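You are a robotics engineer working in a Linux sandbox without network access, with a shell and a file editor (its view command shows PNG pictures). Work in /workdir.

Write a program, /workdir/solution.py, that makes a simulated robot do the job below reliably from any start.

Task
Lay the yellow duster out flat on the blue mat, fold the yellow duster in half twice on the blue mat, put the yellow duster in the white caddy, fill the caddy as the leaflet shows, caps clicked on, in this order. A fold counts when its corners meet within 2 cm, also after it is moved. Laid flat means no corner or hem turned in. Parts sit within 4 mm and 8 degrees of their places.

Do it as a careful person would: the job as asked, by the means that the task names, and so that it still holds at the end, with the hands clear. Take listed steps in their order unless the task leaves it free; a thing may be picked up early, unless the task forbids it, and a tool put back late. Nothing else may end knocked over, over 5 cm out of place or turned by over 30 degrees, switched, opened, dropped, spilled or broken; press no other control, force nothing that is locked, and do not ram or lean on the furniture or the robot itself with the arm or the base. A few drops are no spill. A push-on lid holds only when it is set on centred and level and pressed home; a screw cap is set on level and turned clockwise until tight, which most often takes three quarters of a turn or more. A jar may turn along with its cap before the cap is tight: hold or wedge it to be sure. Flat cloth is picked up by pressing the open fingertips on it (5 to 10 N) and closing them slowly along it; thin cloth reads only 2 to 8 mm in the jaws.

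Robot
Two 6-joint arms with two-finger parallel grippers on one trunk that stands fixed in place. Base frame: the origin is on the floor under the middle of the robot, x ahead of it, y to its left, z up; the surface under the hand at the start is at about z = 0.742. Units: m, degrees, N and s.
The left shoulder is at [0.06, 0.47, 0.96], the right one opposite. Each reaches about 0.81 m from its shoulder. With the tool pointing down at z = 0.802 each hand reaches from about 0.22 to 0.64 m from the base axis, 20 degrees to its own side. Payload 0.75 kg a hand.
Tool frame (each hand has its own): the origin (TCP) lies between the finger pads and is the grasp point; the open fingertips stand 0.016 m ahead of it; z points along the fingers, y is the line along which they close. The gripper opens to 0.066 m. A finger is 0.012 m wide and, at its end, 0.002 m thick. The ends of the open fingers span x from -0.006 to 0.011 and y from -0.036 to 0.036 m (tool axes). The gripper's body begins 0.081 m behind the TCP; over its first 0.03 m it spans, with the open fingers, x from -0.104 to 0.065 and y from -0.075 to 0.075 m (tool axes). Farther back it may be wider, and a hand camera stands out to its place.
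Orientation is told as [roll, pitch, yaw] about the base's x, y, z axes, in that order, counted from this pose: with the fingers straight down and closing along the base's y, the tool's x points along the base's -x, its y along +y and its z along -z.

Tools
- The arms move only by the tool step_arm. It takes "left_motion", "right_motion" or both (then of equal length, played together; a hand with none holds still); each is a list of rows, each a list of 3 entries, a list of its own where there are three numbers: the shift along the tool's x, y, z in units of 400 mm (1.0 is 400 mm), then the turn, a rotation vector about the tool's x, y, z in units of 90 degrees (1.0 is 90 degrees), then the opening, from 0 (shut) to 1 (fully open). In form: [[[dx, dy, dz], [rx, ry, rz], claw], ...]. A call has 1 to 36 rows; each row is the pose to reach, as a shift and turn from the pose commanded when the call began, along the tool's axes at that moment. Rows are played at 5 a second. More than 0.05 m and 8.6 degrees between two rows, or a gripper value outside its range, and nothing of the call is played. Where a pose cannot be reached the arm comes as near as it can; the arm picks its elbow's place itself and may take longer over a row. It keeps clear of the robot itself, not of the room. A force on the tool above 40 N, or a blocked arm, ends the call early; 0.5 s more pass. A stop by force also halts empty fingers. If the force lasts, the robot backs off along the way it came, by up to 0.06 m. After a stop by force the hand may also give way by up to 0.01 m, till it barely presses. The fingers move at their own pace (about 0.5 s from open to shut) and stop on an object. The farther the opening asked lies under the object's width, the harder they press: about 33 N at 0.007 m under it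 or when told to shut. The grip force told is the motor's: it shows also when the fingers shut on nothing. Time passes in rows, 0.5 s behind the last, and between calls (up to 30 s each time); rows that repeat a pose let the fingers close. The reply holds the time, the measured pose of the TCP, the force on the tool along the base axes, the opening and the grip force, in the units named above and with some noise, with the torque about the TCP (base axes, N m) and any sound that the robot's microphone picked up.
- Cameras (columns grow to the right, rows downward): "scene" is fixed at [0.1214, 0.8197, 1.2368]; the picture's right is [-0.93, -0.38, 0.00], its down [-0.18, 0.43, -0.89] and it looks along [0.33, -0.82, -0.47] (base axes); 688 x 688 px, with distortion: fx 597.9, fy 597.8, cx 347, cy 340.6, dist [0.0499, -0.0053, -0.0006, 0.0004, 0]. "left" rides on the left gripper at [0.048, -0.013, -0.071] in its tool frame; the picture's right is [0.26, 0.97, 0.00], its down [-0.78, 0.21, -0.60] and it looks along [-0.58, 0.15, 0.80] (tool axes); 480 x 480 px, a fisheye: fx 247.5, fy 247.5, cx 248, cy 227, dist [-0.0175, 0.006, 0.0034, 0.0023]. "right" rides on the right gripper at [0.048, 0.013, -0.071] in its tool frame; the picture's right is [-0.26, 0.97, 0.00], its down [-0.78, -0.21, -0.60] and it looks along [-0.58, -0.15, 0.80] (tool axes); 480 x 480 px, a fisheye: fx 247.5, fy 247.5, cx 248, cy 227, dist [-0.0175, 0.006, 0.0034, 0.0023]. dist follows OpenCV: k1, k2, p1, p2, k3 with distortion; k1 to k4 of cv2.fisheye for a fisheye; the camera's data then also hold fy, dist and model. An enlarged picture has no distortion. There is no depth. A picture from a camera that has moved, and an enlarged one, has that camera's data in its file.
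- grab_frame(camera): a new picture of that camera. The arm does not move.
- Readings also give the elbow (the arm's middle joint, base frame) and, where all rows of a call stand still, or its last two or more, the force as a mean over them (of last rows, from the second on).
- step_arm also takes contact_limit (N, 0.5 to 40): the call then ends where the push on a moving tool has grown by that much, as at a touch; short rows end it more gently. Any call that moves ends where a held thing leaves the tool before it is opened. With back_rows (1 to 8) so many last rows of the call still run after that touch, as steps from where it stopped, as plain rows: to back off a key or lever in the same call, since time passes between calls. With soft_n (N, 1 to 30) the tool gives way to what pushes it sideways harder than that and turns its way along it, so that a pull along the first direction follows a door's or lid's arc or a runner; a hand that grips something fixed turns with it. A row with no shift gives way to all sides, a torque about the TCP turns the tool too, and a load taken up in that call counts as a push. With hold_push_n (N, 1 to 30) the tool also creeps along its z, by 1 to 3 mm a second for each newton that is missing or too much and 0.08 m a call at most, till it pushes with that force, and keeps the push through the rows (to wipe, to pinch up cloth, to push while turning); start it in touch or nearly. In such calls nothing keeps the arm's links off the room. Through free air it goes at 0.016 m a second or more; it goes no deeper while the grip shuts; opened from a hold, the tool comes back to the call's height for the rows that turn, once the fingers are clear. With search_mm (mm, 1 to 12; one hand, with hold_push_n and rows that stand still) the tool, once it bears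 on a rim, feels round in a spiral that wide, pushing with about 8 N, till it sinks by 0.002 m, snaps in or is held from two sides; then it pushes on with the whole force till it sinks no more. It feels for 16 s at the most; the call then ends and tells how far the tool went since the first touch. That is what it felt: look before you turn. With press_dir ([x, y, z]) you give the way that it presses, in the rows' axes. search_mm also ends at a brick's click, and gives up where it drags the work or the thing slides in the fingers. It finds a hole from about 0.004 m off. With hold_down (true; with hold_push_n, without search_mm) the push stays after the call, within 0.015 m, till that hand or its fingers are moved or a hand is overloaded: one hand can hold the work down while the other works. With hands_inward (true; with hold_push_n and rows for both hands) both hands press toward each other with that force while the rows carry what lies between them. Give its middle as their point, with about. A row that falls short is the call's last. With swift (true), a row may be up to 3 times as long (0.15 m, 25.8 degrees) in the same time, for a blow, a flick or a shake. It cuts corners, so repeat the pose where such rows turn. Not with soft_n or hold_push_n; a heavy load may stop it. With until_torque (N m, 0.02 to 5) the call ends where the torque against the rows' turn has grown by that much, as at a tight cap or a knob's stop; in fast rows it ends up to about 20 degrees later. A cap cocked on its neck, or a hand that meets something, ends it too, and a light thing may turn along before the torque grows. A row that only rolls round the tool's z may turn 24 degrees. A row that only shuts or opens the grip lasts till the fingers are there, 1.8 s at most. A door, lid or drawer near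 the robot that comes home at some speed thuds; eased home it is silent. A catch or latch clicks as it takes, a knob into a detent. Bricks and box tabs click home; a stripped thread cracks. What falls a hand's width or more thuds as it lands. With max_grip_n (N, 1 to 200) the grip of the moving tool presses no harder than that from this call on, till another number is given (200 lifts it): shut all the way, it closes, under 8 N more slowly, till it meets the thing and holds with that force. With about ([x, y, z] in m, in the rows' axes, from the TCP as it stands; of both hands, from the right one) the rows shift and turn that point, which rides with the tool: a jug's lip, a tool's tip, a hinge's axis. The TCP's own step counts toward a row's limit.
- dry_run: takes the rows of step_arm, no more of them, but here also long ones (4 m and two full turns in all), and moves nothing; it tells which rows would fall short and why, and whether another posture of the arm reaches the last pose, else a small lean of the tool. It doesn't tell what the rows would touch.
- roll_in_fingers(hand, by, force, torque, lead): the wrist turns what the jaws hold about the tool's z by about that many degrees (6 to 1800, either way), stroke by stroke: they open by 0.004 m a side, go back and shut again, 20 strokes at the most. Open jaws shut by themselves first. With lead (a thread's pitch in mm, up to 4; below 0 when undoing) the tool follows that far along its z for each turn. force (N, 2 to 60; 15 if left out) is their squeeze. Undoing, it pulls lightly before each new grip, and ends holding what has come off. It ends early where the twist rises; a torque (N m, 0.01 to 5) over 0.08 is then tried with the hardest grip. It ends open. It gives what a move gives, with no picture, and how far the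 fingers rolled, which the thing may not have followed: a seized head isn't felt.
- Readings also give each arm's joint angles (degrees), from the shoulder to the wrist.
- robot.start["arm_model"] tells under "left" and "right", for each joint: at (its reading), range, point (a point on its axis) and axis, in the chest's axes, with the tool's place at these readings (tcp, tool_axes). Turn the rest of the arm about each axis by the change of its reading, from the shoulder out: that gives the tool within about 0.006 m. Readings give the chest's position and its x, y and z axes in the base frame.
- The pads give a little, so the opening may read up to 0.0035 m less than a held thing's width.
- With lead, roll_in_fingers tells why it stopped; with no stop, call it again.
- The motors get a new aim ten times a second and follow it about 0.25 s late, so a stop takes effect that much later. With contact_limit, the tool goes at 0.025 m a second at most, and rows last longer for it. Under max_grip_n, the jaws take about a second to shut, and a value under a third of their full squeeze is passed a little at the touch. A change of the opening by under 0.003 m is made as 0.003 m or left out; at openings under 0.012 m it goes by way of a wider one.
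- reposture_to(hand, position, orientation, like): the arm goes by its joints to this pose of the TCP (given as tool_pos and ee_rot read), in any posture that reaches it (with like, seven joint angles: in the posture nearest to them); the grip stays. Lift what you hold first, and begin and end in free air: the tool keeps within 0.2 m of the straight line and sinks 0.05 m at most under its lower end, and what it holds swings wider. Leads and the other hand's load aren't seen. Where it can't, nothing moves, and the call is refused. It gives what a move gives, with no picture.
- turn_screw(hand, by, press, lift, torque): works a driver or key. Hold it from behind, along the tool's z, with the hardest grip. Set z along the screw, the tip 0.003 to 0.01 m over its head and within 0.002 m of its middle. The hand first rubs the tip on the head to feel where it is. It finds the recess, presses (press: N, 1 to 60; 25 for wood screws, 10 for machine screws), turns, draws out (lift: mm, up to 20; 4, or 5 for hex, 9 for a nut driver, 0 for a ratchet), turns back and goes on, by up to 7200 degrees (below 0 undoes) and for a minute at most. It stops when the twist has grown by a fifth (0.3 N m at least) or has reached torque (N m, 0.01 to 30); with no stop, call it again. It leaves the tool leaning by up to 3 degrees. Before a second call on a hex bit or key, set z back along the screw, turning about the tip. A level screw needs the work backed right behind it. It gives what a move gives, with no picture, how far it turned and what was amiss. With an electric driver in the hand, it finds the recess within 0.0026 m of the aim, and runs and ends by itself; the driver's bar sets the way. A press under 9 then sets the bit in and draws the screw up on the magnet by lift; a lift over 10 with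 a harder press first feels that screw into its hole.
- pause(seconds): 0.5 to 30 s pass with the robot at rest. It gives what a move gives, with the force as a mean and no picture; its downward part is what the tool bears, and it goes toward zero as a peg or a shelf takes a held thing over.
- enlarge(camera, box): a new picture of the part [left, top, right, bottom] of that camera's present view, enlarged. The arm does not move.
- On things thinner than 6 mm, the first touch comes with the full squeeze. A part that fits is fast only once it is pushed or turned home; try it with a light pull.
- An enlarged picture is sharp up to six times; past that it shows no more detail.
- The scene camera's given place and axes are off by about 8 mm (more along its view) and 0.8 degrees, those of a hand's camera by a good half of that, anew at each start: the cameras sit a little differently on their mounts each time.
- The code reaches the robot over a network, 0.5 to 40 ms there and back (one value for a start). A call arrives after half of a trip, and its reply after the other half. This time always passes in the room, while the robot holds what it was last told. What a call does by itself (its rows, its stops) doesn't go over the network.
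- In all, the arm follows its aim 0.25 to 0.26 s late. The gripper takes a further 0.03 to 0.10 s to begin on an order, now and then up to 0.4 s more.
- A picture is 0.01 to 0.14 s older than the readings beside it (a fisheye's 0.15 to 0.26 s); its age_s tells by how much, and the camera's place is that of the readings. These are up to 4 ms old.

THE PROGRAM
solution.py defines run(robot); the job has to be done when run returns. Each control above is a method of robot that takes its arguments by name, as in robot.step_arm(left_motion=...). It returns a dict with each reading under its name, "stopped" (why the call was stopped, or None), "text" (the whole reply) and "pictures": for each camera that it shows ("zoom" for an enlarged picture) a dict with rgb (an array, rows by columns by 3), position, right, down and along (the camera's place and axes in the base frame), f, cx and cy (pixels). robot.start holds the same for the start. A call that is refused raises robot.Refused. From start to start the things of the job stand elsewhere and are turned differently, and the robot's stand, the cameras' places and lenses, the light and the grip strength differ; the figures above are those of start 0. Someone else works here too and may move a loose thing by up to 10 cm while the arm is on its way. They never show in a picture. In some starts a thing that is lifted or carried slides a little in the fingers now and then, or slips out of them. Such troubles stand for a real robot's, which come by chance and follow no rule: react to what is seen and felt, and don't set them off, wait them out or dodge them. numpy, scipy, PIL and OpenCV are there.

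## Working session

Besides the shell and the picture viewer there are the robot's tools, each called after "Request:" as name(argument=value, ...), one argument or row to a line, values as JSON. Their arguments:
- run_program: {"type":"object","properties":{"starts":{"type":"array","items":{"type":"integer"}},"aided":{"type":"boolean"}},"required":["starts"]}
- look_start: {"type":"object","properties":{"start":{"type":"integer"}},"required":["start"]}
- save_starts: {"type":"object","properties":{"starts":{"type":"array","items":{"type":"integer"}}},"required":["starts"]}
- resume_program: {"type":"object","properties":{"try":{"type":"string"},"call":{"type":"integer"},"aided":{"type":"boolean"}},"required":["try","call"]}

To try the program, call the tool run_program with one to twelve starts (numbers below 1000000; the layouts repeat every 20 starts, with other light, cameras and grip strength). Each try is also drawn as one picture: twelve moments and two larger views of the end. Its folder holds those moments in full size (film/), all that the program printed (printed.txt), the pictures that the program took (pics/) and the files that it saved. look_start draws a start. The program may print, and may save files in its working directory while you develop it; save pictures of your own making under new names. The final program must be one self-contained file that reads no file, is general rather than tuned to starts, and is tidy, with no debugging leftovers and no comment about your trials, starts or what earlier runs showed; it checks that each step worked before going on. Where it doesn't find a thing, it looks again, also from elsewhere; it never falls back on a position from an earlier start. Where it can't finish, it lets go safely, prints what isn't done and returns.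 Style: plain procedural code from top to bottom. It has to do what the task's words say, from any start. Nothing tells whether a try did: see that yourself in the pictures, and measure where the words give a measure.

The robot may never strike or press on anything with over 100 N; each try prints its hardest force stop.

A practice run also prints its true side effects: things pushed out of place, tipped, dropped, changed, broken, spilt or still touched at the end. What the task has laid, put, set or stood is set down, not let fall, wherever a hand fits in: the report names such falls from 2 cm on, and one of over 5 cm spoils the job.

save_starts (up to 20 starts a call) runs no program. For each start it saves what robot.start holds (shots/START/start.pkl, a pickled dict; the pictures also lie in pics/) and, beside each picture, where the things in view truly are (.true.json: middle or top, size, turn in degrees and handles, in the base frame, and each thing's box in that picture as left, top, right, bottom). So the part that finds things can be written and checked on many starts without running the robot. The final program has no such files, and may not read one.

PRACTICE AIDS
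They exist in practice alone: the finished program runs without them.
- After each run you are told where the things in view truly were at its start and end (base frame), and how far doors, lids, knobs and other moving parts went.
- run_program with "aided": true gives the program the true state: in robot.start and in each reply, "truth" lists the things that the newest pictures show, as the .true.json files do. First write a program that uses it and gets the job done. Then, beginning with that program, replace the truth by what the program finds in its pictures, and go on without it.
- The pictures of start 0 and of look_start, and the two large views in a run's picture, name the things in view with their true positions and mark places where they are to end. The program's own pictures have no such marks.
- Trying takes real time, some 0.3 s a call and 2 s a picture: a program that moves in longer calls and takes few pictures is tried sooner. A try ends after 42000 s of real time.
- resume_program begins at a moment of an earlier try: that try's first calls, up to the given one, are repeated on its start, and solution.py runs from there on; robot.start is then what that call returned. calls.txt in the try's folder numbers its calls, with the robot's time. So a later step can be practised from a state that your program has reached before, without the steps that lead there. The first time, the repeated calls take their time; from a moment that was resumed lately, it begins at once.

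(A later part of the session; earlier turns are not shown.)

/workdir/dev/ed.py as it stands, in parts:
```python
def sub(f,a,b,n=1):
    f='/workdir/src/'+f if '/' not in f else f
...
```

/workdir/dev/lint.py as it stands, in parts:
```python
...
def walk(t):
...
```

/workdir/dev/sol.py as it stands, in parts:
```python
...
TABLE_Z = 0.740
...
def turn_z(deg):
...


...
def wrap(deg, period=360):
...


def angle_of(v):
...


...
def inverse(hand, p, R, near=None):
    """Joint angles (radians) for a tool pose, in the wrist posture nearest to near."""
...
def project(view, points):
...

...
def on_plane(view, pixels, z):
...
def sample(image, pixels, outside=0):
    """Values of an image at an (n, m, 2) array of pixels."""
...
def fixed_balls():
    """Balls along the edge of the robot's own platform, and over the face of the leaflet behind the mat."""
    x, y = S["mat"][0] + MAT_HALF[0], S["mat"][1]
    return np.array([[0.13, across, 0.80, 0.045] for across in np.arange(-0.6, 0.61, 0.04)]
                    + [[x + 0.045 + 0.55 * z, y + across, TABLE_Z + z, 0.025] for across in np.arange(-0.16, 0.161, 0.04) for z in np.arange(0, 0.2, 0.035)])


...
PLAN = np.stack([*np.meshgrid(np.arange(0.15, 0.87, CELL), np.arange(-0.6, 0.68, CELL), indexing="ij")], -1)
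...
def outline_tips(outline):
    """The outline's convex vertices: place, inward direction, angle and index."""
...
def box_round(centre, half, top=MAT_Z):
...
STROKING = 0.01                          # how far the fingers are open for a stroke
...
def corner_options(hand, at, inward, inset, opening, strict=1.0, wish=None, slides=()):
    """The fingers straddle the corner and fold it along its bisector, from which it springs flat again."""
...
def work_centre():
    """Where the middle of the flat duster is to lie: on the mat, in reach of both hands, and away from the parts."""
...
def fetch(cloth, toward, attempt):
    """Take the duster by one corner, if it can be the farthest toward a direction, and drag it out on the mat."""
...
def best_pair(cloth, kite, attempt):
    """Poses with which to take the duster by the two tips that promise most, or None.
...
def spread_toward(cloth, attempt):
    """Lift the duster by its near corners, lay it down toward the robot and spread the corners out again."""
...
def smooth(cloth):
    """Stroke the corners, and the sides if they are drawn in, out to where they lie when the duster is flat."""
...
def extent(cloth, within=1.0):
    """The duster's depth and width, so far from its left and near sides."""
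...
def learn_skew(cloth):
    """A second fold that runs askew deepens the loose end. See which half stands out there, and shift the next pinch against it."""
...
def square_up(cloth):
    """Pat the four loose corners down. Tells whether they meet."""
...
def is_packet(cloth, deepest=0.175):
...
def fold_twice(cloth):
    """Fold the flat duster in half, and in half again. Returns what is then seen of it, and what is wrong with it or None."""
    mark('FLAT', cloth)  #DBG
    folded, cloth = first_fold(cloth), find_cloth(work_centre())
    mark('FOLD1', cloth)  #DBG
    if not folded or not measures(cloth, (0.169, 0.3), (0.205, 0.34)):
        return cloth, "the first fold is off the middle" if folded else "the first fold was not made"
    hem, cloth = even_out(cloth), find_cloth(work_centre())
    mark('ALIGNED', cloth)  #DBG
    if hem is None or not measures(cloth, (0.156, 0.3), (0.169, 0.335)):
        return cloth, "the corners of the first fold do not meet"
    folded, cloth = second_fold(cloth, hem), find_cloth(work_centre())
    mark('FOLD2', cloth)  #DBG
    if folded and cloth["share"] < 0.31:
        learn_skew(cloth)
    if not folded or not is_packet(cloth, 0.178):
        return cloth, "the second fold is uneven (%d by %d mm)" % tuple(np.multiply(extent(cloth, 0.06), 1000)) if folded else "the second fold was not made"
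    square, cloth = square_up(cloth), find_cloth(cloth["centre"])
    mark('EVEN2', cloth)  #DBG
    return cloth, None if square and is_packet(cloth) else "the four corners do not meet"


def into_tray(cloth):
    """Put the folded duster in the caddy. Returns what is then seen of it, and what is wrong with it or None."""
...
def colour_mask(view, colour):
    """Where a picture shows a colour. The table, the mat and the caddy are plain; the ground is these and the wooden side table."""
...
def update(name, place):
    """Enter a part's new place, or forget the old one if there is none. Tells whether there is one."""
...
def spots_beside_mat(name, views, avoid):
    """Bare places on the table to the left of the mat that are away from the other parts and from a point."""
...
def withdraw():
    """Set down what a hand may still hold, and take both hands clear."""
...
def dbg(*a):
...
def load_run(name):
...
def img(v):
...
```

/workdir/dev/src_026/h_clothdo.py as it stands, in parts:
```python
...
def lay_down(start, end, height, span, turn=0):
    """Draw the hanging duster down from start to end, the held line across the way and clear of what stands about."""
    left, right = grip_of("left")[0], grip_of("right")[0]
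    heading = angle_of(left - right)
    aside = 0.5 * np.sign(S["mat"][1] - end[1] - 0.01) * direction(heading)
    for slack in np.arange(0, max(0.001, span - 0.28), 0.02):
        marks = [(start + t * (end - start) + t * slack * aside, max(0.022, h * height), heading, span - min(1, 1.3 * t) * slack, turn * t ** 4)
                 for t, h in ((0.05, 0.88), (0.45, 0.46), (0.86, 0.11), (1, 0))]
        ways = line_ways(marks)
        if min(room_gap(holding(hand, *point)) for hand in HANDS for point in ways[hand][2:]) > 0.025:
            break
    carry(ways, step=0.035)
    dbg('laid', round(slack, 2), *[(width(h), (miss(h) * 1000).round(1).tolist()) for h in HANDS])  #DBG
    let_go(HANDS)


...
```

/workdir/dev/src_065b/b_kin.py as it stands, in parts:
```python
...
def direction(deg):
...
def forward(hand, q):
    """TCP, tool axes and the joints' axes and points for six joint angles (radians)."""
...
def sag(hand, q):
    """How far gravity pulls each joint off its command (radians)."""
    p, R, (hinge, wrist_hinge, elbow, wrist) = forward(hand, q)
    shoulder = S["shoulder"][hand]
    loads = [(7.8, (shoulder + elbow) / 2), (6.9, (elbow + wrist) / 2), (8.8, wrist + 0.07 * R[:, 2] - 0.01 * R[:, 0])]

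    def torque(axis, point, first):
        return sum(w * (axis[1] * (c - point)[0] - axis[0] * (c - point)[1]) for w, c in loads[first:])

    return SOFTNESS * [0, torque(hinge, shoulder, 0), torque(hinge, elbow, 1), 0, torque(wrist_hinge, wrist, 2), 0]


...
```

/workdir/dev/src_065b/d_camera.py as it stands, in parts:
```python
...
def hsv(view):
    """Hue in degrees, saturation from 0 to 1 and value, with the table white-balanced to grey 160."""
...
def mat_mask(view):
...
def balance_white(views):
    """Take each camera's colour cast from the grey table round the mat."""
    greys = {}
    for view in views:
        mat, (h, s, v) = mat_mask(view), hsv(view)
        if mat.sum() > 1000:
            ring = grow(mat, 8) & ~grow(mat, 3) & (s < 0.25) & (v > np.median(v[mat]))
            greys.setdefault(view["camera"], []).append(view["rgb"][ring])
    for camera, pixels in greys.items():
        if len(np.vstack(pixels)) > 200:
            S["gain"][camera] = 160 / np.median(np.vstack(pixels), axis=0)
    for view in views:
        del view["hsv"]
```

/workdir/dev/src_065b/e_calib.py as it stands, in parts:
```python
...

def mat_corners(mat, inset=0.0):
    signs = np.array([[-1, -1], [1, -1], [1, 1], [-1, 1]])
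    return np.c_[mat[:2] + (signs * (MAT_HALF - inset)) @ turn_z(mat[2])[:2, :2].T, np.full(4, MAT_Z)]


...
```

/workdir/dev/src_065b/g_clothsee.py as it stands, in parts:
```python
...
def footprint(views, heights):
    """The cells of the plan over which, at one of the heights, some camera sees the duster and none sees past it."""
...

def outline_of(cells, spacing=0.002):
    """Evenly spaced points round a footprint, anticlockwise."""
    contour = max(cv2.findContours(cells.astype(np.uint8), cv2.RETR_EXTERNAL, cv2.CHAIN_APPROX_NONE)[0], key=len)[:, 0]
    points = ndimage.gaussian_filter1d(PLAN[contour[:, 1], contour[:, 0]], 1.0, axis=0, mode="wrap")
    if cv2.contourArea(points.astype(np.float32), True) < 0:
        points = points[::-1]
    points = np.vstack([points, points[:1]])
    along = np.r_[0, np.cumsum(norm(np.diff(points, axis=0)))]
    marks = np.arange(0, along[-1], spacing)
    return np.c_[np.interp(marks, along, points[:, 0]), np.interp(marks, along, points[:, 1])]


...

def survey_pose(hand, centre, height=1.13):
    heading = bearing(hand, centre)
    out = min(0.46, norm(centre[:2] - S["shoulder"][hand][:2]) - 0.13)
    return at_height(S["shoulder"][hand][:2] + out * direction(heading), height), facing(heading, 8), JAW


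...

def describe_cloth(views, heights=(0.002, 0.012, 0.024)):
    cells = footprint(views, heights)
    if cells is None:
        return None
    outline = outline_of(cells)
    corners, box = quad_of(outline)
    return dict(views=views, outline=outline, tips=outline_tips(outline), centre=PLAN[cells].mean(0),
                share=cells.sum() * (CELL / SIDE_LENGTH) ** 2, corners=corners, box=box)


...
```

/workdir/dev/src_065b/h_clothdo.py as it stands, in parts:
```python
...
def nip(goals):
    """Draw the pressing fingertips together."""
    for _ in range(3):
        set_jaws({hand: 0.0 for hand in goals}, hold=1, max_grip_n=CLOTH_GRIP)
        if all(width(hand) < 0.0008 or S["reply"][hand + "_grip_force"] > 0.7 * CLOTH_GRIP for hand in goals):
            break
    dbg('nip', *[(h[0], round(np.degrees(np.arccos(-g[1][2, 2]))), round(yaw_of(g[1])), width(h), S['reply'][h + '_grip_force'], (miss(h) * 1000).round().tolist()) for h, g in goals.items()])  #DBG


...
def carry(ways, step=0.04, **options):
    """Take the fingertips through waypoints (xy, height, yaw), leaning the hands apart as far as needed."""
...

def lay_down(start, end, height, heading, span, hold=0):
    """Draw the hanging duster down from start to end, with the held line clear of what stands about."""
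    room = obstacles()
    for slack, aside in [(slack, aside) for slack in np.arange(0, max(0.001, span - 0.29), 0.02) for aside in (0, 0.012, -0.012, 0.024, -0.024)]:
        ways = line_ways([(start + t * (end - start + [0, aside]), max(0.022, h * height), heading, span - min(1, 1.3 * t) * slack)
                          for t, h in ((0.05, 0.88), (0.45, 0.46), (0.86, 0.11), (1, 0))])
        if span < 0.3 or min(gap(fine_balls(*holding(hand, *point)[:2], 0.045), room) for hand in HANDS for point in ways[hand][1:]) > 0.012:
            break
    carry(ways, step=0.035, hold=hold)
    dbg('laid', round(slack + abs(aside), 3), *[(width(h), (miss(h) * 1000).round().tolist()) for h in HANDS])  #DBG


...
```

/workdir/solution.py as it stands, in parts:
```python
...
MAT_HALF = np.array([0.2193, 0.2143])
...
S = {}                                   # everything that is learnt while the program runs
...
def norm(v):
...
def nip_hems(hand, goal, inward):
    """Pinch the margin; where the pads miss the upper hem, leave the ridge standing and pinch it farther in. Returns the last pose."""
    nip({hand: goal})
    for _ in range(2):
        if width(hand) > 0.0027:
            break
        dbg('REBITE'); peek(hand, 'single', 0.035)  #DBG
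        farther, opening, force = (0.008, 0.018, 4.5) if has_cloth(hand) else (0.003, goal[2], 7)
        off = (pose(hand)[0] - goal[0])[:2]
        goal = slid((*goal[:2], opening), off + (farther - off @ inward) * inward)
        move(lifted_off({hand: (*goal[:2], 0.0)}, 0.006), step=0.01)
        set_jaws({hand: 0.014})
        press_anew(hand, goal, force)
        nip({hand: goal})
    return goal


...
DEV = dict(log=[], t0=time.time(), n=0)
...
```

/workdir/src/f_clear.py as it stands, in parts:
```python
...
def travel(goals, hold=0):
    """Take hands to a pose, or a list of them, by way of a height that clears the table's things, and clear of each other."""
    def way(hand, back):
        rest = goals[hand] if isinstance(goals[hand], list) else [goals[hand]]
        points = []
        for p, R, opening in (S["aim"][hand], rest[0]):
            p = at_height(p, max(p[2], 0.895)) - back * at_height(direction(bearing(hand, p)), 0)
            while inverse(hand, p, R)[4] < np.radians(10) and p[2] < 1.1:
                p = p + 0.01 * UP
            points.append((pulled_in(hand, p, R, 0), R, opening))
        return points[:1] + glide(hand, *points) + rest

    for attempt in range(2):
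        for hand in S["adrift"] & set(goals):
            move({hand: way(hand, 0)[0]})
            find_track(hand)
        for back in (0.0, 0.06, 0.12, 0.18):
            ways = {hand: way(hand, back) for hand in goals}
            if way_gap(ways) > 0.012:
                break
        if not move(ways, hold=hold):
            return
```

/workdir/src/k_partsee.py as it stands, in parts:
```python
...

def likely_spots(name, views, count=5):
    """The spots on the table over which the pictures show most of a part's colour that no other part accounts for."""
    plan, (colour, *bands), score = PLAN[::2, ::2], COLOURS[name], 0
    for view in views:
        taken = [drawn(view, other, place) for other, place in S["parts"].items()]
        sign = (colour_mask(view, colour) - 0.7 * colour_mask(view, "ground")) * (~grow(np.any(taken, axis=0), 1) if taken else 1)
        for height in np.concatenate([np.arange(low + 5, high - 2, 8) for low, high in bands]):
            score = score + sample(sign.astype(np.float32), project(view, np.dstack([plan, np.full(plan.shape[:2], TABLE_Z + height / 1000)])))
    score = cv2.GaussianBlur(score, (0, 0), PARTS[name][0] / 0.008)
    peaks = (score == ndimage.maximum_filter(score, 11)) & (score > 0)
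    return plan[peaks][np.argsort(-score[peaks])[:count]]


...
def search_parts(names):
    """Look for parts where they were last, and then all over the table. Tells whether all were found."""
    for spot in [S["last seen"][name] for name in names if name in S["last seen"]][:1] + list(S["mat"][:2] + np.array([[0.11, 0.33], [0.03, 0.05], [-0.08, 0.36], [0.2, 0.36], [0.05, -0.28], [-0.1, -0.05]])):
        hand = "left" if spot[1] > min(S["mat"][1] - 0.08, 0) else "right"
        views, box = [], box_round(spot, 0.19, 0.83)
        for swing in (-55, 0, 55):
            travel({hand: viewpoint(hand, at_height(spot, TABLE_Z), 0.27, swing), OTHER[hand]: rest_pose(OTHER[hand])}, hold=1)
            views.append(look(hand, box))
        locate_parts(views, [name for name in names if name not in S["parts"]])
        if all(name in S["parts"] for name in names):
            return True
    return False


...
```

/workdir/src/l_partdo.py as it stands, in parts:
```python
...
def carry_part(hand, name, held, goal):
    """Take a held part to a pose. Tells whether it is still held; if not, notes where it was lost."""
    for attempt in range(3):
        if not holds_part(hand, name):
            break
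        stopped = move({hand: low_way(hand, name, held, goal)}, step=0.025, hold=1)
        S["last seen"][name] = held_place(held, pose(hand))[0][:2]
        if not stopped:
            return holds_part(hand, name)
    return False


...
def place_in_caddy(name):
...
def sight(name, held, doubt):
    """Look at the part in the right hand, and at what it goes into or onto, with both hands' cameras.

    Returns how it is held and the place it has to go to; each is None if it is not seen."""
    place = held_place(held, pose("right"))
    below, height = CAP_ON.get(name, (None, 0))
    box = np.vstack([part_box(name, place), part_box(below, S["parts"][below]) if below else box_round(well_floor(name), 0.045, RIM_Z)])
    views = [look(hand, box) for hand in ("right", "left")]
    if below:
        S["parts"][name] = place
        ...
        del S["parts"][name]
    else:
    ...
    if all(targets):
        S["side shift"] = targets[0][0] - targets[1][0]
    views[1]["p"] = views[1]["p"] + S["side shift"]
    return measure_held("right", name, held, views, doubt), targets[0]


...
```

```bash
cd /workdir && for d in runs/0[3-6]*; do [ -f $d/dbg.txt ] || continue; n=$(grep -c "gripped" $d/dbg.txt); [ $n -gt 0 ] || continue; s=$(awk '/gripped/{f=1} f&&/left the tool/' $d/dbg.txt | wc -l); b=$(grep -c BACK $d/dbg.txt); echo "$(basename $d) grips $n slips $s back $b"; done | awk '{g+=$3; s+=$5; n++} $5>0||$7>0{print} END{print n,"runs",g,"grips",s,"slips"}'; grep -B22 -A12 BACK runs/066_*/dbg.txt | cut -c1-190
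```

```text
030_start2100 grips 3 slips 1 back 0
031_start2100 grips 3 slips 1 back 0
032_start2201 grips 11 slips 0 back 3
032_start2406 grips 6 slips 1 back 0
033_start3014 grips 11 slips 0 back 8
033_start3021 grips 18 slips 0 back 6
033_start3043 grips 12 slips 0 back 2
033_start3066 grips 11 slips 0 back 8
033_start3102 grips 6 slips 0 back 3
033_start3179 grips 8 slips 0 back 2
033_start3215 grips 16 slips 0 back 6
033_start3237 grips 12 slips 0 back 9
035_start4238 grips 1 slips 1 back 0
044_start5338 grips 1 slips 2 back 0
045_start5538 grips 1 slips 2 back 0
062_start5598 grips 1 slips 3 back 0
063_start5618 grips 1 slips 1 back 0
063_start5638 grips 1 slips 5 back 0
064_start5641 grips 18 slips 1 back 4
064_start5643 grips 18 slips 0 back 6
064_start5658 grips 6 slips 1 back 0
064_start5665 grips 13 slips 0 back 1
065_start5641 grips 13 slips 0 back 1
065_start5663 grips 12 slips 1 back 0
065_start5679 grips 12 slips 1 back 0
066_start5643 grips 13 slips 0 back 1
76 runs 728 grips 21 slips
runs/066_start5643/dbg.txt-[155 199s] gripped blower [-6.246 25.     0.002] 0.037 13.2 [ 0.1 -0.1 -0. ]
runs/066_start5643/dbg.txt-[155 199s] carry [[0.566, 0.413, 0.045], [0.519, 0.104, 0.045], [0.519, 0.104, 0.045], [0.389, 0.104, 0.045]]
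runs/066_start5643/dbg.txt-[157 205s] refit blower 1 0.97 err [3.4, -3.3, -2.2] tilt 0.7/1
runs/066_start5643/dbg.txt-[157 205s] held blower 0 [-0.7, -0.4, 8.2] [0.3, 0.5, -0.1] 0.0361
runs/066_start5643/dbg.txt-[159 208s] stood [ 1.2 -0.6  0.1]
runs/066_start5643/dbg.txt-[162 211s] refit blower 1 0.99 err [0.4, -0.4, 0.8] tilt 0.0/0
runs/066_start5643/dbg.txt-[162 211s] plan right blower (np.float64(0.46), array([60.529, 30.   ,  0.002]), array([32.156, 30.   ,  0.002]))
runs/066_start5643/dbg.txt-[164 215s] refit blower 1 0.99 err [-0.3, 0.1, 1.0] tilt 0.0/0
runs/066_start5643/dbg.txt-[168 220s] gripped blower [60.529 30.     0.002] 0.0382 11.8 [0.1 1.8 2.5]
runs/066_start5643/dbg.txt-[168 220s] way in 18 -1
runs/066_start5643/dbg.txt-[168 220s] carry [[0.386, 0.109, 0.07], [0.588, -0.447, 0.07], [0.588, -0.447, 0.07], [0.66, -0.446, 0.07]]
runs/066_start5643/dbg.txt-[172 231s] well blower right 3.6 [0.8, 1.5, 0.0]
runs/066_start5643/dbg.txt-[172 231s] well blower left 7.8 [1.2, -2.0, 0.0]
runs/066_start5643/dbg.txt-[172 231s] refit blower 2 0.95 err [1.6, 0.9, -0.8] tilt 17.2/17
runs/066_start5643/dbg.txt-[172 231s] held blower 0 [-0.9, -2.4, 0.3] [-0.1, 1.2, 0.0] 0.0372
runs/066_start5643/dbg.txt-[172 231s] way in 18 -1
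runs/066_start5643/dbg.txt-[172 231s] line [-2.1, -3.7, 5.5] truly ([-16.0, -10.0, 40.5], 17)
runs/066_start5643/dbg.txt-[176 234s] well blower right 2.4 [0.2, -0.5, 1.5]
runs/066_start5643/dbg.txt-[176 234s] well blower left 5.8 [0.0, -0.5, -0.5]
runs/066_start5643/dbg.txt-[176 234s] refit blower 2 0.96 err [0.8, 1.4, -1.7] tilt 17.8/18
runs/066_start5643/dbg.txt-[176 234s] held blower 0 [1.9, 0.4, 0.7] [-0.3, -0.1, 0.2] 0.0372
runs/066_start5643/dbg.txt-[176 234s] way in 18 -1
runs/066_start5643/dbg.txt:[176 234s] BACK
runs/066_start5643/dbg.txt-[177 238s] carry high
runs/066_start5643/dbg.txt-[179 245s] refit blower 1 0.96 err [1.1, 1.2, -3.6] tilt 1.5/2
runs/066_start5643/dbg.txt-[179 245s] held blower 0 [-3.8, 0.2, 3.1] [2.1, -0.2, -1.2] 0.0372
runs/066_start5643/dbg.txt-[179 245s] carry [[0.709, -0.209, 0.014], [0.689, -0.192, 0.014], [0.689, -0.192, 0.014], [0.669, -0.176, 0.014]]
runs/066_start5643/dbg.txt-[181 247s] refit blower 1 0.96 err [1.6, 1.1, -3.9] tilt 0.4/2
runs/066_start5643/dbg.txt-[181 247s] held blower 0 [-0.0, -0.1, 0.3] [-0.1, 0.0, 0.1] 0.0372
runs/066_start5643/dbg.txt-[183 249s] stood [ 1.1 -0.8  0.3]
runs/066_start5643/dbg.txt-[186 252s] refit blower 1 0.99 err [-0.3, 1.1, 0.6] tilt 0.0/0
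runs/066_start5643/dbg.txt-[190 258s] caddy [-0.0039  0.0007  1.1028] 5.05
runs/066_start5643/dbg.txt-[190 258s] plan right blower (np.float64(0.46), array([26.089, 30.   ,  0.002]), array([32.55 , 30.   ,  0.002]))
runs/066_start5643/dbg.txt-[192 262s] refit blower 1 0.99 err [0.3, 1.6, 0.7] tilt 0.0/0
runs/066_start5643/dbg.txt-[196 267s] gripped blower [26.089 30.     0.002] 0.0376 12.1 [0.9 1.7 1.9]
```

```bash
cd /workdir && grep -A14 BACK runs/066_start5643/dbg.txt >/dev/null; awk '/BACK/{f=1} f' runs/066_start5643/dbg.txt | grep -E "well blower|line|BACK|entered|bottomed" | cut -c1-140; for s in 5641 5643 5665; do echo == $s; grep -B7 BACK runs/064_start$s/dbg.txt | grep -E "well |BACK|entered|refit" | cut -c1-120 | head -24; done; grep -hE "well [a-z]+ right" runs/06[56]_*/dbg.txt | awk '{print $4,$6}' | sort -k1,1 -k2,2n | awk '{a[$1]=a[$1]" "$2} END{for(k in a) print k, substr(a[k],1,110)}'
```

```text
[176 234s] BACK
[200 276s] well blower right 3.4 [1.2, -3.5, 0.5]
[200 276s] well blower left 7.6 [2.2, -2.0, -0.5]
[200 276s] line [-6.7, 3.5, 3.9] truly ([-18.0, -8.0, 39.5], 17)
[205 280s] well blower right 4.3 [-0.5, 0.5, 0.5]
[205 280s] well blower left 7.0 [0.0, 1.0, 0.0]
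[205 280s] line [1.4, -1.2, -2.2] truly ([-12.0, -12.0, 32.5], 18)
[208 281s] well blower right 3.6 [0.5, 0.5, 0.5]
[208 281s] well blower left 7.1 [1.5, -2.0, -1.5]
[208 281s] line [-0.4, -0.7, -2.1] truly ([-14.0, -11.0, 32.5], 18)
[209 283s] entered [ 0.6 -2.2  1.6] [7.8, -0.5, -4.9] ([-17.0, -10.0, 18.5], 19)
[210 286s] entered [0.4 1.2 3.7] [-8.3, -0.2, 0.6] ([0.0, -2.0, 11.5], 1)
[211 286s] well blower right 5.5 [-1.5, -2.0, -0.5]
[212 287s] bottomed [-0.2 -0.4 -1.4] ([-1.0, -2.0, 0.5], 2)
[241 327s] line [3.1, 1.0, 11.7] truly ([3.0, 1.0, 44.5], 1)
[247 331s] line [-0.0, 1.3, -1.2] truly ([0.0, 1.0, 31.5], 1)
[248 335s] entered [-0.9 -0.4 -2.9] [-1.0, 0.0, 5.3] ([1.0, 0.0, 1.5], 1)
[284 388s] line [-0.2, 1.4, 9.6] truly ([-4.0, -1.0, 28.4], 17)
[290 392s] line [0.7, -0.3, -2.4] truly ([-4.0, -3.0, 16.4], 18)
[291 394s] entered [-0.5  2.2  2.2] [-6.8, -0.9, 1.9] ([-1.0, -2.0, 5.4], 18)
[292 396s] entered [-0.9  0.3 -2.5] [-7.9, -0.9, 3.0] ([0.0, 1.0, 1.4], 1)
== 5641
[742 1144s] refit tube cap 2 0.76 err [5.8, 8.2, 0.5] tilt 32.1/22
[742 1144s] refit tube cap 2 0.75 err [5.9, 8.2, 3.8] tilt 13.9/22
[742 1144s] refit tube cap 2 0.78 err [5.2, 7.8, -0.5] tilt 46.9/22
[742 1144s] refit tube cap 2 0.82 err [4.5, 6.8, 1.7] tilt 27.9/22
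[742 1144s] refit tube cap 2 0.95 err [0.1, 2.3, -0.4] tilt 62.8/22
[742 1144s] BACK
[798 1232s] refit tube 1 0.01 err [-8.2, -13.5, -78.0] tilt 0.0/73
[798 1232s] refit tube 1 0.01 err [-8.2, -13.5, -78.0] tilt 0.0/73
[798 1232s] refit tube cap 2 0.97 err [237.9, -163.0, 99.8] tilt 16.3/90
[798 1232s] BACK
[822 1269s] refit tube 1 0.01 err [-12.7, -12.5, -86.0] tilt 0.0/67
[822 1269s] refit tube 1 0.01 err [-12.7, -12.5, -86.0] tilt 0.0/67
[822 1269s] refit tube cap 2 0.9 err [243.1, -153.8, 101.9] tilt 17.5/90
[822 1269s] BACK
[851 1312s] refit tube 1 0.01 err [-6.8, -12.1, -80.0] tilt 0.0/70
[851 1312s] refit tube 1 0.01 err [-6.8, -12.1, -80.0] tilt 0.0/70
[851 1312s] refit tube cap 2 0.98 err [242.8, -164.6, 98.6] tilt 15.2/90
[851 1312s] BACK
== 5643
[465 675s] well brush right 2.4 [1.3, 2.5, 0.5]
[465 675s] well brush left 14.1 [0.3, -1.5, 1.0]
[465 675s] refit brush 2 0.97 err [-1.1, 1.8, 1.7] tilt 17.5/17
[465 675s] BACK
[485 708s] well brush right 2.0 [3.4, 1.0, 0.5]
[485 708s] well brush left 13.4 [2.2, -1.0, 0.0]
[485 708s] refit brush 2 0.96 err [-0.4, 1.1, -0.4] tilt 16.9/17
[485 708s] BACK
[507 742s] well brush right 2.1 [2.4, 1.5, 0.0]
[507 742s] well brush left 14.4 [0.2, -1.0, 1.5]
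[507 742s] refit brush 2 0.96 err [-0.3, 1.7, 1.3] tilt 17.1/17
[507 742s] BACK
[529 775s] well brush right 2.3 [2.4, 1.0, 0.5]
[529 775s] well brush left 13.2 [0.5, 0.0, -0.5]
[529 775s] refit brush 2 0.93 err [-0.5, 1.6, -1.4] tilt 17.1/17
[529 775s] BACK
[556 810s] well brush right 0.3 [0.7, 0.5, 1.0]
[556 810s] well brush left 12.2 [-2.5, -1.0, -0.5]
[556 810s] refit brush 2 0.99 err [2.1, 3.1, -0.8] tilt 17.6/18
[556 810s] BACK
[616 896s] well blower right 1.8 [1.5, 2.5, 1.5]
[616 896s] well blower left 6.4 [-3.0, 1.0, 0.5]
[616 896s] refit blower 2 0.96 err [2.0, 1.6, -2.6] tilt 17.7/18
[616 896s] BACK
== 5665
[633 946s] well tube right 12.7 [0.0, 0.5, -1.0]
[633 946s] well tube left 6.6 [-4.8, 9.0, -0.5]
[633 946s] refit tube 2 0.95 err [0.2, -3.0, -1.7] tilt 19.0/22
[633 946s] BACK
tube  4.4 5.6 8.0 8.1 8.2 8.5 8.7 8.7 9.0 9.4 9.6 10.3 10.5 10.6 10.6 10.7 10.7 10.8 10.8 11.0 11.0 11.0 11.1 11.2 
blower  1.3 2.4 3.4 3.6 3.6 3.6 4.3 5.1 5.5 5.5 5.6 5.6 5.9 6.1 6.1 6.4 6.4 6.4 6.7 6.7 6.8 6.8 6.9 6.9 6.9 6.9 7.0 7
brush  1.0 2.6 3.6 3.6 6.3 6.4 6.6 6.7 6.9 7.0 7.1 7.1 7.4 7.5 7.6 7.6 7.7 7.9 8.0 8.0 8.1 8.4 8.4 8.7 8.8 9.1 9.3 9
bottle  7.7 9.4 9.8 9.8 10.2 11.2 11.3 11.8 12.4 12.9 13.0 13.3 13.5 13.8 13.8 13.8 14.0 14.1 14.1 14.1 14.3 14.4 14.
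```

```bash
cd /workdir && for d in 030_start2100 031_start2100 032_start2406 064_start5641 064_start5658; do echo == $d; awk '/gripped/{f=1} f' runs/$d/dbg.txt | grep -B3 -A6 "left the tool" | cut -c1-150 | head -14; done
```

```text
== 030_start2100
[45 52s] checked bottle 0.99 [-2.4, 1.6, 0.1] err [-1.7, -0.2, 0.8] tilt 0.0/0
[49 57s] gripped bottle [59.662 25.     0.002] 0.0302 12.7 [-1.9 -0.5 -2.3]
[49 57s] carry 0.06
[50 57s] STOP stopped in row 5 (right hand): the held thing left the tool; the commanded pose is now the measured one
[51 59s] well bottle -1.7 -3.3 [2.2, -1.4, 0.2]
[54 62s] checked bottle 0.01 [0.0, 0.0, 0.0] err [194.7, -296.6, 3.5] tilt 0.0/0
[61 71s] located bottle 0.33 0.98 err [0.7, -2.7, 0.5] tilt 0.0/0
[61 71s] plan right bottle (np.float64(0.0), array([58.936, 25.   ,  0.002]), array([23.738, 25.   ,  0.002]))
[63 75s] checked bottle 0.99 [-1.8, 2.6, 0.1] err [-1.2, -0.1, 0.6] tilt 0.0/0
[65 78s] gripped bottle [58.936 25.     0.002] 0.0302 12.4 [-1.  -2.2 -0.7]
== 031_start2100
[127 121s] refit bottle 1 0.9 err [-3.6, 0.4, -13.6] tilt 0.0/42
[130 125s] gripped bottle [23.947 25.     0.002] 0.0296 13.1 [-0.2 -0.8  0.3]
[130 125s] carry [[0.58, -0.242, 0.045], [0.573, -0.245, 0.045], [0.573, -0.245, 0.045], [0.565, -0.249, 0.045]]
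[131 125s] STOP stopped in row 5 (right hand): the held thing left the tool; the commanded pose is now the measured one
[131 127s] LOST
[140 138s] located bottle 0.25 0.26 err [-15.4, -36.0, 34.5] tilt 0.0/90
[145 146s] located bottle 0.07 0.29 err [-10.4, -75.1, 34.5] tilt 0.0/90
[150 155s] located bottle 0.24 0.21 err [-12.2, -50.6, 34.5] tilt 0.0/90
[155 163s] located bottle 0.17 0.39 err [-4.5, -84.7, 34.5] tilt 0.0/90
[160 171s] located bottle 0.15 0.68 err [25.4, -44.1, 34.5] tilt 0.0/90
== 032_start2406
[157 188s] well brush left 9.4 10.2 [-2.3, -3.7, -1.0]
[157 188s] refit brush 2 0.99 err [4.1, 2.4, -6.7] tilt 5.0/15
[157 188s] held brush [0.8, 0.1, 0.3] [4.2, 1.0, -1.5] 0.0165
[158 188s] STOP stopped in row 1 (right hand): the held thing left the tool; the commanded pose is now the measured one
[158 189s] bottomed [0. 0. 0.] ([-20.0, -14.0, 11.0], 39)
[161 192s] refit brush 1 0.98 err [12.0, 8.3, 9.2] tilt 0.0/95
[168 202s] located brush 0.21 0.34 err [16.9, 11.1, 6.0] tilt 0.0/95
[173 209s] located brush 0.0 0.5 err [-431.9, -190.9, 6.0] tilt 0.0/95
[178 217s] located brush 0.01 0.35 err [8.2, -0.2, 6.0] tilt 0.0/95
[183 225s] located brush 0.0 0.55 err [-308.9, 352.1, 6.0] tilt 0.0/95
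== 064_start5641
[742 1144s] way in 0 1
[742 1144s] BACK
[743 1150s] carry [[0.659, -0.201, 0.111], [0.434, -0.185, 0.07], [0.434, -0.185, 0.07], [0.431, -0.057, 0.07]]
[744 1150s] STOP stopped in row 18 (right hand): the held thing left the tool; the commanded pose is now the measured one
[754 1166s] caddy [-0.0073  0.006  -3.1483] 3.84
[759 1174s] located tube cap 0.77 0.67 err [32.0, 14.0, -6.4] tilt 0.0/90
[759 1174s] plan right tube cap (np.float64(0.87), array([48.271, 30.   ,  0.009]), array([54.94 , 30.   ,  0.009]))
[761 1178s] refit tube cap 1 0.86 err [39.5, 8.1, -6.3] tilt 0.0/90
[766 1185s] gripped tube cap [48.271 30.     0.009] 0.0 0.0 [ 1.4 -1.3  1. ]
[773 1195s] located tube cap 0.91 0.94 err [98.6, -4.5, -6.4] tilt 0.0/90
== 064_start5658
[327 525s] STEP 4 laid 0.417 [68.0, 343.0, 48.0, 337.0] [0, 0, 0, 1] (0.37, [193, 157, 194, 250, 334, 98])
[327 525s] T step 0.37 [193, 157, 194, 250, 334, 98] [[631, -131, 26], [554, 44, 2], [573, 199, 20], [456, 46, 1]]
[331 537s] nip ('l', 18, 4, 0.0, 3.4, [-1.0, 4.0, -8.0]) ('r', 35, -4, 0.0029, 15.9, [-2.0, -10.0, -12.0])
[332 537s] STOP stopped in row 3 (left hand): the held thing left the tool; the commanded pose is now the measured one
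[337 546s] nip ('l', 18, 4, 0.0022, 15.8, [-6.0, 5.0, -13.0])
[341 552s] STOP stopped in row 5 (left hand): the force on the tool changed by as much as was asked; the commanded pose now lies on the row's line, as
[341 554s] taut 0.205
[344 559s] laid 0.0 (0.0022, [1.0, 0.0, 1.0]) (0.0029, [2.0, -1.0, 3.0])
[349 565s] STEP 5 laid 0.846 [283.0, 291.0, 274.0, 251.0] [0, 1, 0, 1] (0.8, [286, 281, 198, 266, 409, 306])
[349 565s] T step 0.8 [286, 281, 198, 266, 409, 306] [[660, -88, 2], [375, -55, 1], [396, 225, 1], [585, 167, 19]]
```

```bash
cd /workdir && PYTHONPATH=$PYTHONPATH:dev python3 - <<'E'
from ed import *
sub('l_partdo.py','''        S["side shift"] = targets[0][0] - targets[1][0]
''','''        S["side shift"] = targets[0][0] - targets[1][0]
    elif targets[1] and norm(targets[1][0] + S["side shift"] - place_in_caddy(name)[0]) < 0.005:
        targets[0] = place_in_caddy(name)
''')
sub('l_partdo.py','''    Returns how it is held and the place it has to go to; each is None if it is not seen."""''','''    Returns how it is held and the place it has to go to; each is None if it is not seen. The left camera alone can only confirm that place."""''')
E
python3 - <<'E'
import re
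for f in ('src/e_calib.py','src/c_motion.py'):
    s=open('/workdir/'+f).read(); open('/workdir/'+f,'w').write(s.rstrip('\n')+'\n')
s=open('/workdir/src/d_camera.py').read()
open('/workdir/src/d_camera.py','w').write('\n\n'+s.lstrip('\n'))
E
python3 build.py && python3 dev/lint.py solution.py; python3 - <<'E'
import ast,re,collections
src=open('/workdir/solution.py').read(); t=ast.parse(src)
print(len(src.split('\n')),'lines; longest',max(map(len,src.split('\n'))), 'over150:',sum(len(l)>150 for l in src.split('\n')))
print('blank runs',[src[:m.start()].count('\n') for m in re.finditer(r'\n{4,}',src)])
uses=collections.Counter(n.id for n in ast.walk(t) if isinstance(n,ast.Name) and isinstance(n.ctx,ast.Load))
for n in t.body:
    if isinstance(n,ast.FunctionDef):
        if not uses[n.name]: print('unused function',n.name)
        st={x.id for x in ast.walk(n) if isinstance(x,ast.Name) and isinstance(x.ctx,ast.Store)}|{a.arg for a in n.args.args}
        ld={x.id for x in ast.walk(n) if isinstance(x,ast.Name) and isinstance(x.ctx,ast.Load)}
        if st-ld-{'_'}: print('unused local',n.name,st-ld-{'_'})
    if isinstance(n,ast.Assign):
        for x in ast.walk(n.targets[0]):
            if isinstance(x,ast.Name) and not uses[x.id]: print('unused const',x.id)
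# default parameters never passed
calls=collections.defaultdict(list)
for c in ast.walk(t):
    if isinstance(c,ast.Call) and isinstance(c.func,ast.Name): calls[c.func.id].append(c)
for n in t.body:
    if isinstance(n,ast.FunctionDef) and n.args.defaults:
        names=[a.arg for a in n.args.args]
        for i in range(len(names)-len(n.args.defaults),len(names)):
            if not any(len(c.args)>i or any(isinstance(a,ast.Starred) for a in c.args) or any(k.arg in (names[i],None) for k in c.keywords) for c in calls[n.name]): print('never passed',n.name,names[i])
print([l for l in src.split('\n') if re.search(r'dbg|DEV|truth|open\(|print\(',l)])
E
```

```text
2680 lines; longest 207 over150: 9
blank runs []
unused local sag {'p'}
unused local balance_white {'h'}
unused local travel {'attempt'}
unused local carry_part {'attempt'}
unused local clear_mat {'attempt'}
unused local bring {'attempt'}
unused function run
never passed mat_corners inset
never passed outline_of spacing
never passed survey_pose height
never passed describe_cloth heights
never passed lay_down hold
never passed likely_spots count
['def footprint(views, heights):', '    cells = footprint(views, heights)', '        print("Beginning anew after %d s: %s." % (S["reply"]["t"], flaw))', '        print("The folded duster and the kit are in the caddy.")', '        print("Stopped: %s. Not in place: %s." % (trouble, ", ".join(left)))']
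```

```bash
cd /workdir && PYTHONPATH=$PYTHONPATH:dev python3 - <<'E'
from ed import *
sub('b_kin.py','''    p, R, (hinge, wrist_hinge, elbow, wrist) = forward(hand, q)
    shoulder =''','''    _, R, (hinge, wrist_hinge, elbow, wrist) = forward(hand, q)
    shoulder =''')
sub('d_camera.py','mat, (h, s, v) = mat_mask(view), hsv(view)','mat, (_, s, v) = mat_mask(view), hsv(view)')
sub('f_clear.py','    for attempt in range(2):\n        for hand in S["adrift"]','    for _ in range(2):\n        for hand in S["adrift"]')
sub('l_partdo.py','    for attempt in range(3):\n        if not holds_part','    for _ in range(3):\n        if not holds_part')
sub('l_partdo.py','        for attempt in range(3):\n            if name in S["parts"] and not on_mat','        for _ in range(3):\n            if name in S["parts"] and not on_mat')
sub('l_partdo.py','    for attempt in range(3):\n        start = step_pose','    for _ in range(3):\n        start = step_pose')
sub('e_calib.py','def mat_corners(mat, inset=0.0):','def mat_corners(mat):')
sub('e_calib.py','(signs * (MAT_HALF - inset))','(signs * MAT_HALF)')
sub('g_clothsee.py','def outline_of(cells, spacing=0.002):\n    """Evenly spaced points round a footprint, anticlockwise."""','def outline_of(cells):\n    """Points 2 mm apart round a footprint, anticlockwise."""')
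sub('g_clothsee.py','np.arange(0, along[-1], spacing)','np.arange(0, along[-1], 0.002)')
sub('g_clothsee.py','def survey_pose(hand, centre, height=1.13):','def survey_pose(hand, centre):')
sub('g_clothsee.py','out * direction(heading), height)','out * direction(heading), 1.13)')
sub('g_clothsee.py','def describe_cloth(views, heights=(0.002, 0.012, 0.024)):\n    cells = footprint(views, heights)','def describe_cloth(views):\n    cells = footprint(views, (0.002, 0.012, 0.024))')
sub('h_clothdo.py','def lay_down(start, end, height, heading, span, hold=0):','def lay_down(start, end, height, heading, span):')
sub('h_clothdo.py','carry(ways, step=0.035, hold=hold)','carry(ways, step=0.035)')
sub('k_partsee.py','def likely_spots(name, views, count=5):','def likely_spots(name, views):')
sub('k_partsee.py','[:count]]','[:5]]')
sub('k_partsee.py','''    for spot in [S["last seen"][name] for name in names if name in S["last seen"]][:1] + list(S["mat"][:2] + np.array([[0.11, 0.33], [0.03, 0.05], [-0.08, 0.36], [0.2, 0.36], [0.05, -0.28], [-0.1, -0.05]])):
''','''    all_over = S["mat"][:2] + np.array([[0.11, 0.33], [0.03, 0.05], [-0.08, 0.36], [0.2, 0.36], [0.05, -0.28], [-0.1, -0.05]])
    for spot in [S["last seen"][name] for name in names if name in S["last seen"]][:1] + list(all_over):
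''')
E
python3 build.py && python3 dev/lint.py solution.py; awk 'length>150{print FILENAME": "FNR": "$0}' solution.py; sed -n 1,12p dev/ed.py
```

```text
solution.py: 714:                     + [[x + 0.045 + 0.55 * z, y + across, TABLE_Z + z, 0.025] for across in np.arange(-0.16, 0.161, 0.04) for z in np.arange(0, 0.2, 0.035)])
solution.py: 1352:             inset, opening = (((0.038, 0.036), (0.055, 0.04), (0.022, 0.036)) if doubled else ((0.025, 0.044), (0.035, 0.05), (0.02, 0.044)))[attempt % 3]
solution.py: 1413:             options[hand] = corner_options(hand, points[hand], inward[hand], 0.028, STROKING, 0, None, [0.03 * inward[hand], pulls[hand] + runs[hand]])
solution.py: 1481:     """A pose with the shut fingertips at xy, swung toward a direction as nearly by the wished angle, and sideways as little, as reach and room allow."""
solution.py: 1790:     R, last = turn_z(wrap(angle_of(back) - angle_of(inward))) @ R, S["caddy"][:2] + ((pin - centre) @ inward - 0.004) * back + aside * direction(S["caddy"][2])
solution.py: 1832:         return cloth, "the second fold is uneven (%d by %d mm)" % tuple(np.multiply(extent(cloth, 0.06), 1000)) if folded else "the second fold was not made"
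solution.py: 2022:         right, wrong, over = [(a & b).sum() / (a.sum() + 20) for a, b in ((skin, about), (skin, colour_mask(view, "ground") & ~about), (beside, colour))]
solution.py: 2384:     bare = [max(sample(colour_mask(view, "plain").astype(np.float32), project(view, box_round(xy, 0.03, TABLE_Z))[None]).mean() for view in views) for xy in spots]
def sub(f,a,b,n=1):
    f='/workdir/src/'+f if '/' not in f else f
    s=open(f).read(); assert s.count(a)>=1,(f,a); open(f,'w').write(s.replace(a,b) if n==0 else s.replace(a,b,n))
def cut(f,a,b,new):
    f='/workdir/src/'+f if '/' not in f else f
    s=open(f).read(); i=s.index(a); j=s.index(b,i) if b else len(s); open(f,'w').write(s[:i]+new+s[j:])
```

```bash
cd /workdir && PYTHONPATH=$PYTHONPATH:dev python3 - <<'E'
from ed import *
sub('f_clear.py','''    return np.array([[0.13, across, 0.80, 0.045] for across in np.arange(-0.6, 0.61, 0.04)]
                    + [[x + 0.045 + 0.55 * z, y + across, TABLE_Z + z, 0.025] for across in np.arange(-0.16, 0.161, 0.04) for z in np.arange(0, 0.2, 0.035)])
''','''    leaflet = [[x + 0.045 + 0.55 * z, y + across, TABLE_Z + z, 0.025] for across in np.arange(-0.16, 0.161, 0.04) for z in np.arange(0, 0.2, 0.035)]
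    return np.array([[0.13, across, 0.80, 0.045] for across in np.arange(-0.6, 0.61, 0.04)] + leaflet)
''')
sub('i_unfold.py','''            inset, opening = (((0.038, 0.036), (0.055, 0.04), (0.022, 0.036)) if doubled else ((0.025, 0.044), (0.035, 0.05), (0.02, 0.044)))[attempt % 3]
''','''            bites = ((0.038, 0.036), (0.055, 0.04), (0.022, 0.036)) if doubled else ((0.025, 0.044), (0.035, 0.05), (0.02, 0.044))
            inset, opening = bites[attempt % 3]
''')
sub('i_unfold.py','''            options[hand] = corner_options(hand, points[hand], inward[hand], 0.028, STROKING, 0, None, [0.03 * inward[hand], pulls[hand] + runs[hand]])
''','''            slides = [0.03 * inward[hand], pulls[hand] + runs[hand]]
            options[hand] = corner_options(hand, points[hand], inward[hand], 0.028, STROKING, 0, None, slides)
''')
sub('j_fold.py','''    """A pose with the shut fingertips at xy, swung toward a direction as nearly by the wished angle, and sideways as little, as reach and room allow."""''',
'''    """A pose with the shut fingertips at xy, swung toward a direction by the wished angle, or as nearly so as reach and room allow."""''')
sub('j_fold.py','''    R, last = turn_z(wrap(angle_of(back) - angle_of(inward))) @ R, S["caddy"][:2] + ((pin - centre) @ inward - 0.004) * back + aside * direction(S["caddy"][2])
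''','''    R = turn_z(wrap(angle_of(back) - angle_of(inward))) @ R
    last = S["caddy"][:2] + ((pin - centre) @ inward - 0.004) * back + aside * direction(S["caddy"][2])
''')
sub('j_fold.py','''    if folded and cloth["share"] < 0.31:
        learn_skew(cloth)
    if not folded or not is_packet(cloth, 0.178):
        return cloth, "the second fold is uneven (%d by %d mm)" % tuple(np.multiply(extent(cloth, 0.06), 1000)) if folded else "the second fold was not made"
''','''    if not folded:
        return cloth, "the second fold was not made"
    if cloth["share"] < 0.31:
        learn_skew(cloth)
    if not is_packet(cloth, 0.178):
        return cloth, "the second fold is uneven (%d by %d mm)" % tuple(np.multiply(extent(cloth, 0.06), 1000))
''')
sub('k_partsee.py','''        right, wrong, over = [(a & b).sum() / (a.sum() + 20) for a, b in ((skin, about), (skin, colour_mask(view, "ground") & ~about), (beside, colour))]
''','''        ground = colour_mask(view, "ground") & ~about
        right, wrong, over = [(a & b).sum() / (a.sum() + 20) for a, b in ((skin, about), (skin, ground), (beside, colour))]
''')
sub('l_partdo.py','''    bare = [max(sample(colour_mask(view, "plain").astype(np.float32), project(view, box_round(xy, 0.03, TABLE_Z))[None]).mean() for view in views) for xy in spots]
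''','''    bare = [max(sample(colour_mask(view, "plain").astype(np.float32), project(view, box_round(xy, 0.03, TABLE_Z))[None]).mean() for view in views)
            for xy in spots]
''')
E
python3 build.py && python3 dev/lint.py solution.py
cat > dev/smoke.py <<'E'
# runs the FINAL build's cloth code on a kinematic stand-in with recorded pictures, to catch exceptions
import sys,random; sys.path.insert(0,'/workdir/dev'); sys.path.insert(0,'/workdir')
import sol, solution as F, numpy as np, cv2
log,vs=sol.load_run(sys.argv[1]); S=F.S; S.update(sol.S); S['stowed']=set(); S.setdefault('crease aside',0.003); S['parts']={}
ply=[v for v in vs if v.get('tag')]
def send(rows,**o):
    S['reply']['t']+=1
    for h,r in rows.items():
        p,R,op=r[-1]; S['command'][h]=(p,R); S['joints'][h]=F.inverse(h,p,R,S['joints'][h]); S['reply'][h+'_grip_width']=op if op>0 else random.choice([0,0.0021,0.0021,0.0035,0.005]); S['reply'][h+'_grip_force']=16
F.send=send; F.command_for=lambda h,q: F.forward(h,q)[:2]; F.find_track=lambda h: S['adrift'].discard(h)
def look(cam,around=None):
    c=np.mean(around,0)[:2] if around is not None else S['mat'][:2]
    v=min(random.sample(ply,min(len(ply),12)),key=lambda v:F.norm(F.on_plane(v,[[240,240]],0.742)[0,:2]-c))
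    return dict(sol.img(v))
F.look=look
def rect(c,a,b):
    k=np.array([c+[-a,-b],c+[a,-b],c+[a,b],c+[-a,b]]); cells=np.zeros(F.PLAN.shape[:2],np.uint8); cv2.fillPoly(cells,[np.round((k-F.PLAN[0,0])/F.CELL)[:,::-1].astype(np.int32)],1)
    o=F.outline_of(cells); return dict(corners=k,box=k,centre=c,outline=o,tips=F.outline_tips(o),share=cells.sum()*(F.CELL/F.SIDE_LENGTH)**2)
c=F.work_centre(); sq=rect(c,.157,.157); st=rect(c-[.03,0],.088,.157); st2=rect(c-[.03,0],.08,.157)
F.margin_at_=F.margin_at
F.margin_at=lambda h,n,i:(F.margin_at_(h,n,i)[0]*0+n,random.choice([0,.008]))
F.even_out_=F.even_out; F.even_out=lambda cl:(F.even_out_(cl),c-[.11,0])[1]
F.has_cloth_=F.has_cloth
for k in range(int(sys.argv[2])):
    pk=rect(c+[-.03,.02],random.choice([.081,.086,.091]),.08); seq=[st,st2,pk,pk]+[rect(S['caddy'][:2],.08,.08)]*4
    F.find_cloth=lambda *a: seq.pop(0); F.find_caddy=lambda:None
    ff=F.first_fold; F.first_fold=lambda cl:ff(cl) or True
    cl,flaw=F.fold_twice(sq); F.first_fold=ff
    F.learn_skew(pk); F.square_up(pk)
    print(flaw, '|', F.into_tray(pk)[1], round(float(S['crease aside']),4))
F.smooth(rect(c,.148,.148)); print(F.spread_toward(sq,0), F.best_pair(st,False,1) is not None, F.fetch(st,np.array([1,0]),0)); F.survey_pose('left',c); F.withdraw()
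print(len(F.spots_beside_mat('blower',[sol.img(vs[0])],c)))
E
time python3 dev/smoke.py 064_start5641 10
```

```text
Traceback (most recent call last):
  File "/workdir/dev/smoke.py", line 28, in <module>
    cl,flaw=F.fold_twice(sq); F.first_fold=ff
            ~~~~~~~~~~~~^^^^
  File "/workdir/solution.py", line 1828, in fold_twice
    hem, cloth = even_out(cloth), find_cloth(work_centre())
                 ~~~~~~~~^^^^^^^
  File "/workdir/dev/smoke.py", line 22, in <lambda>
    F.even_out_=F.even_out; F.even_out=lambda cl:(F.even_out_(cl),c-[.11,0])[1]
                                                  ~~~~~~~~~~~^^^^
  File "/workdir/solution.py", line 1592, in even_out
    top, _, lower = read_corner(hand, corner - (attempt == 0) * short * sides[0], sides, 2)
                    ~~~~~~~~~~~^^^^^^^^^^^^^^^^^^^^^^^^^^^^^^^^^^^^^^^^^^^^^^^^^^^^^^^^^^^^
  File "/workdir/solution.py", line 1552, in read_corner
    view = look(hand, box_round(near - 0.016 * sides.sum(0), 0.055))
  File "/workdir/dev/smoke.py", line 13, in look
    v=min(random.sample(ply,min(len(ply),12)),key=lambda v:F.norm(F.on_plane(v,[[240,240]],0.742)[0,:2]-c))
ValueError: min() iterable argument is empty

real	0m2.700s
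user	0m2.777s
sys	0m0.121s
```

```bash
cd /workdir && python3 - <<'E'
import sys; sys.path.insert(0,'/workdir/dev')
import sol,glob,collections
for d in sorted(glob.glob('runs/064_*')):
    log,vs=sol.load_run(d[5:]); print(d,len(vs),dict(collections.Counter(v.get('tag') for v in vs)), open(d+'/dbg.txt').read().count('VERDICT True'), open(d+'/printed.txt').read()[-90:].strip())
E
```

```text
runs/064_start5640 140 {None: 126, 'ply2': 8, 'hem': 1, 'heel': 1, 'ply4': 4} 1 The folded duster and the kit are in the caddy.
runs/064_start5641 184 {None: 184} 0 Stopped: the tube cap is not in its place. Not in place: tube cap.
runs/064_start5642 143 {None: 134, 'ply2': 5, 'hem': 3, 'heel': 1} 0 topped: the brush is not in its place. Not in place: brush, blower, bottle cap, tube cap.
runs/064_start5643 197 {None: 185, 'ply2': 5, 'hem': 3, 'heel': 1, 'ply4': 3} 1 The folded duster and the kit are in the caddy.
runs/064_start5645 177 {None: 152, 'ply2': 12, 'hem': 3, 'heel': 3, 'ply4': 7} 1 The folded duster and the kit are in the caddy.
runs/064_start5648 174 {None: 148, 'ply2': 13, 'hem': 6, 'heel': 2, 'ply4': 5} 1 The folded duster and the kit are in the caddy.
runs/064_start5652 127 {None: 115, 'ply2': 5, 'hem': 2, 'heel': 2, 'ply4': 3} 0 d: the tube is not in its place. Not in place: tube, brush, blower, bottle cap, tube cap.
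runs/064_start5657 163 {None: 142, 'ply2': 11, 'hem': 3, 'heel': 5, 'ply4': 2} 0 The folded duster and the kit are in the caddy.
runs/064_start5658 158 {None: 149, 'ply2': 5, 'hem': 1, 'heel': 2, 'ply4': 1} 0 topped: the brush is not in its place. Not in place: brush, blower, bottle cap, tube cap.
runs/064_start5659 131 {None: 118, 'ply2': 7, 'hem': 1, 'heel': 2, 'ply4': 3} 1 The folded duster and the kit are in the caddy.
runs/064_start5661 164 {None: 150, 'ply2': 5, 'hem': 1, 'heel': 4, 'ply4': 4} 0 The folded duster and the kit are in the caddy.
runs/064_start5665 191 {None: 160, 'ply2': 16, 'hem': 7, 'heel': 4, 'ply4': 4} 0 topped: the brush is not in its place. Not in place: brush, blower, bottle cap, tube cap.
```

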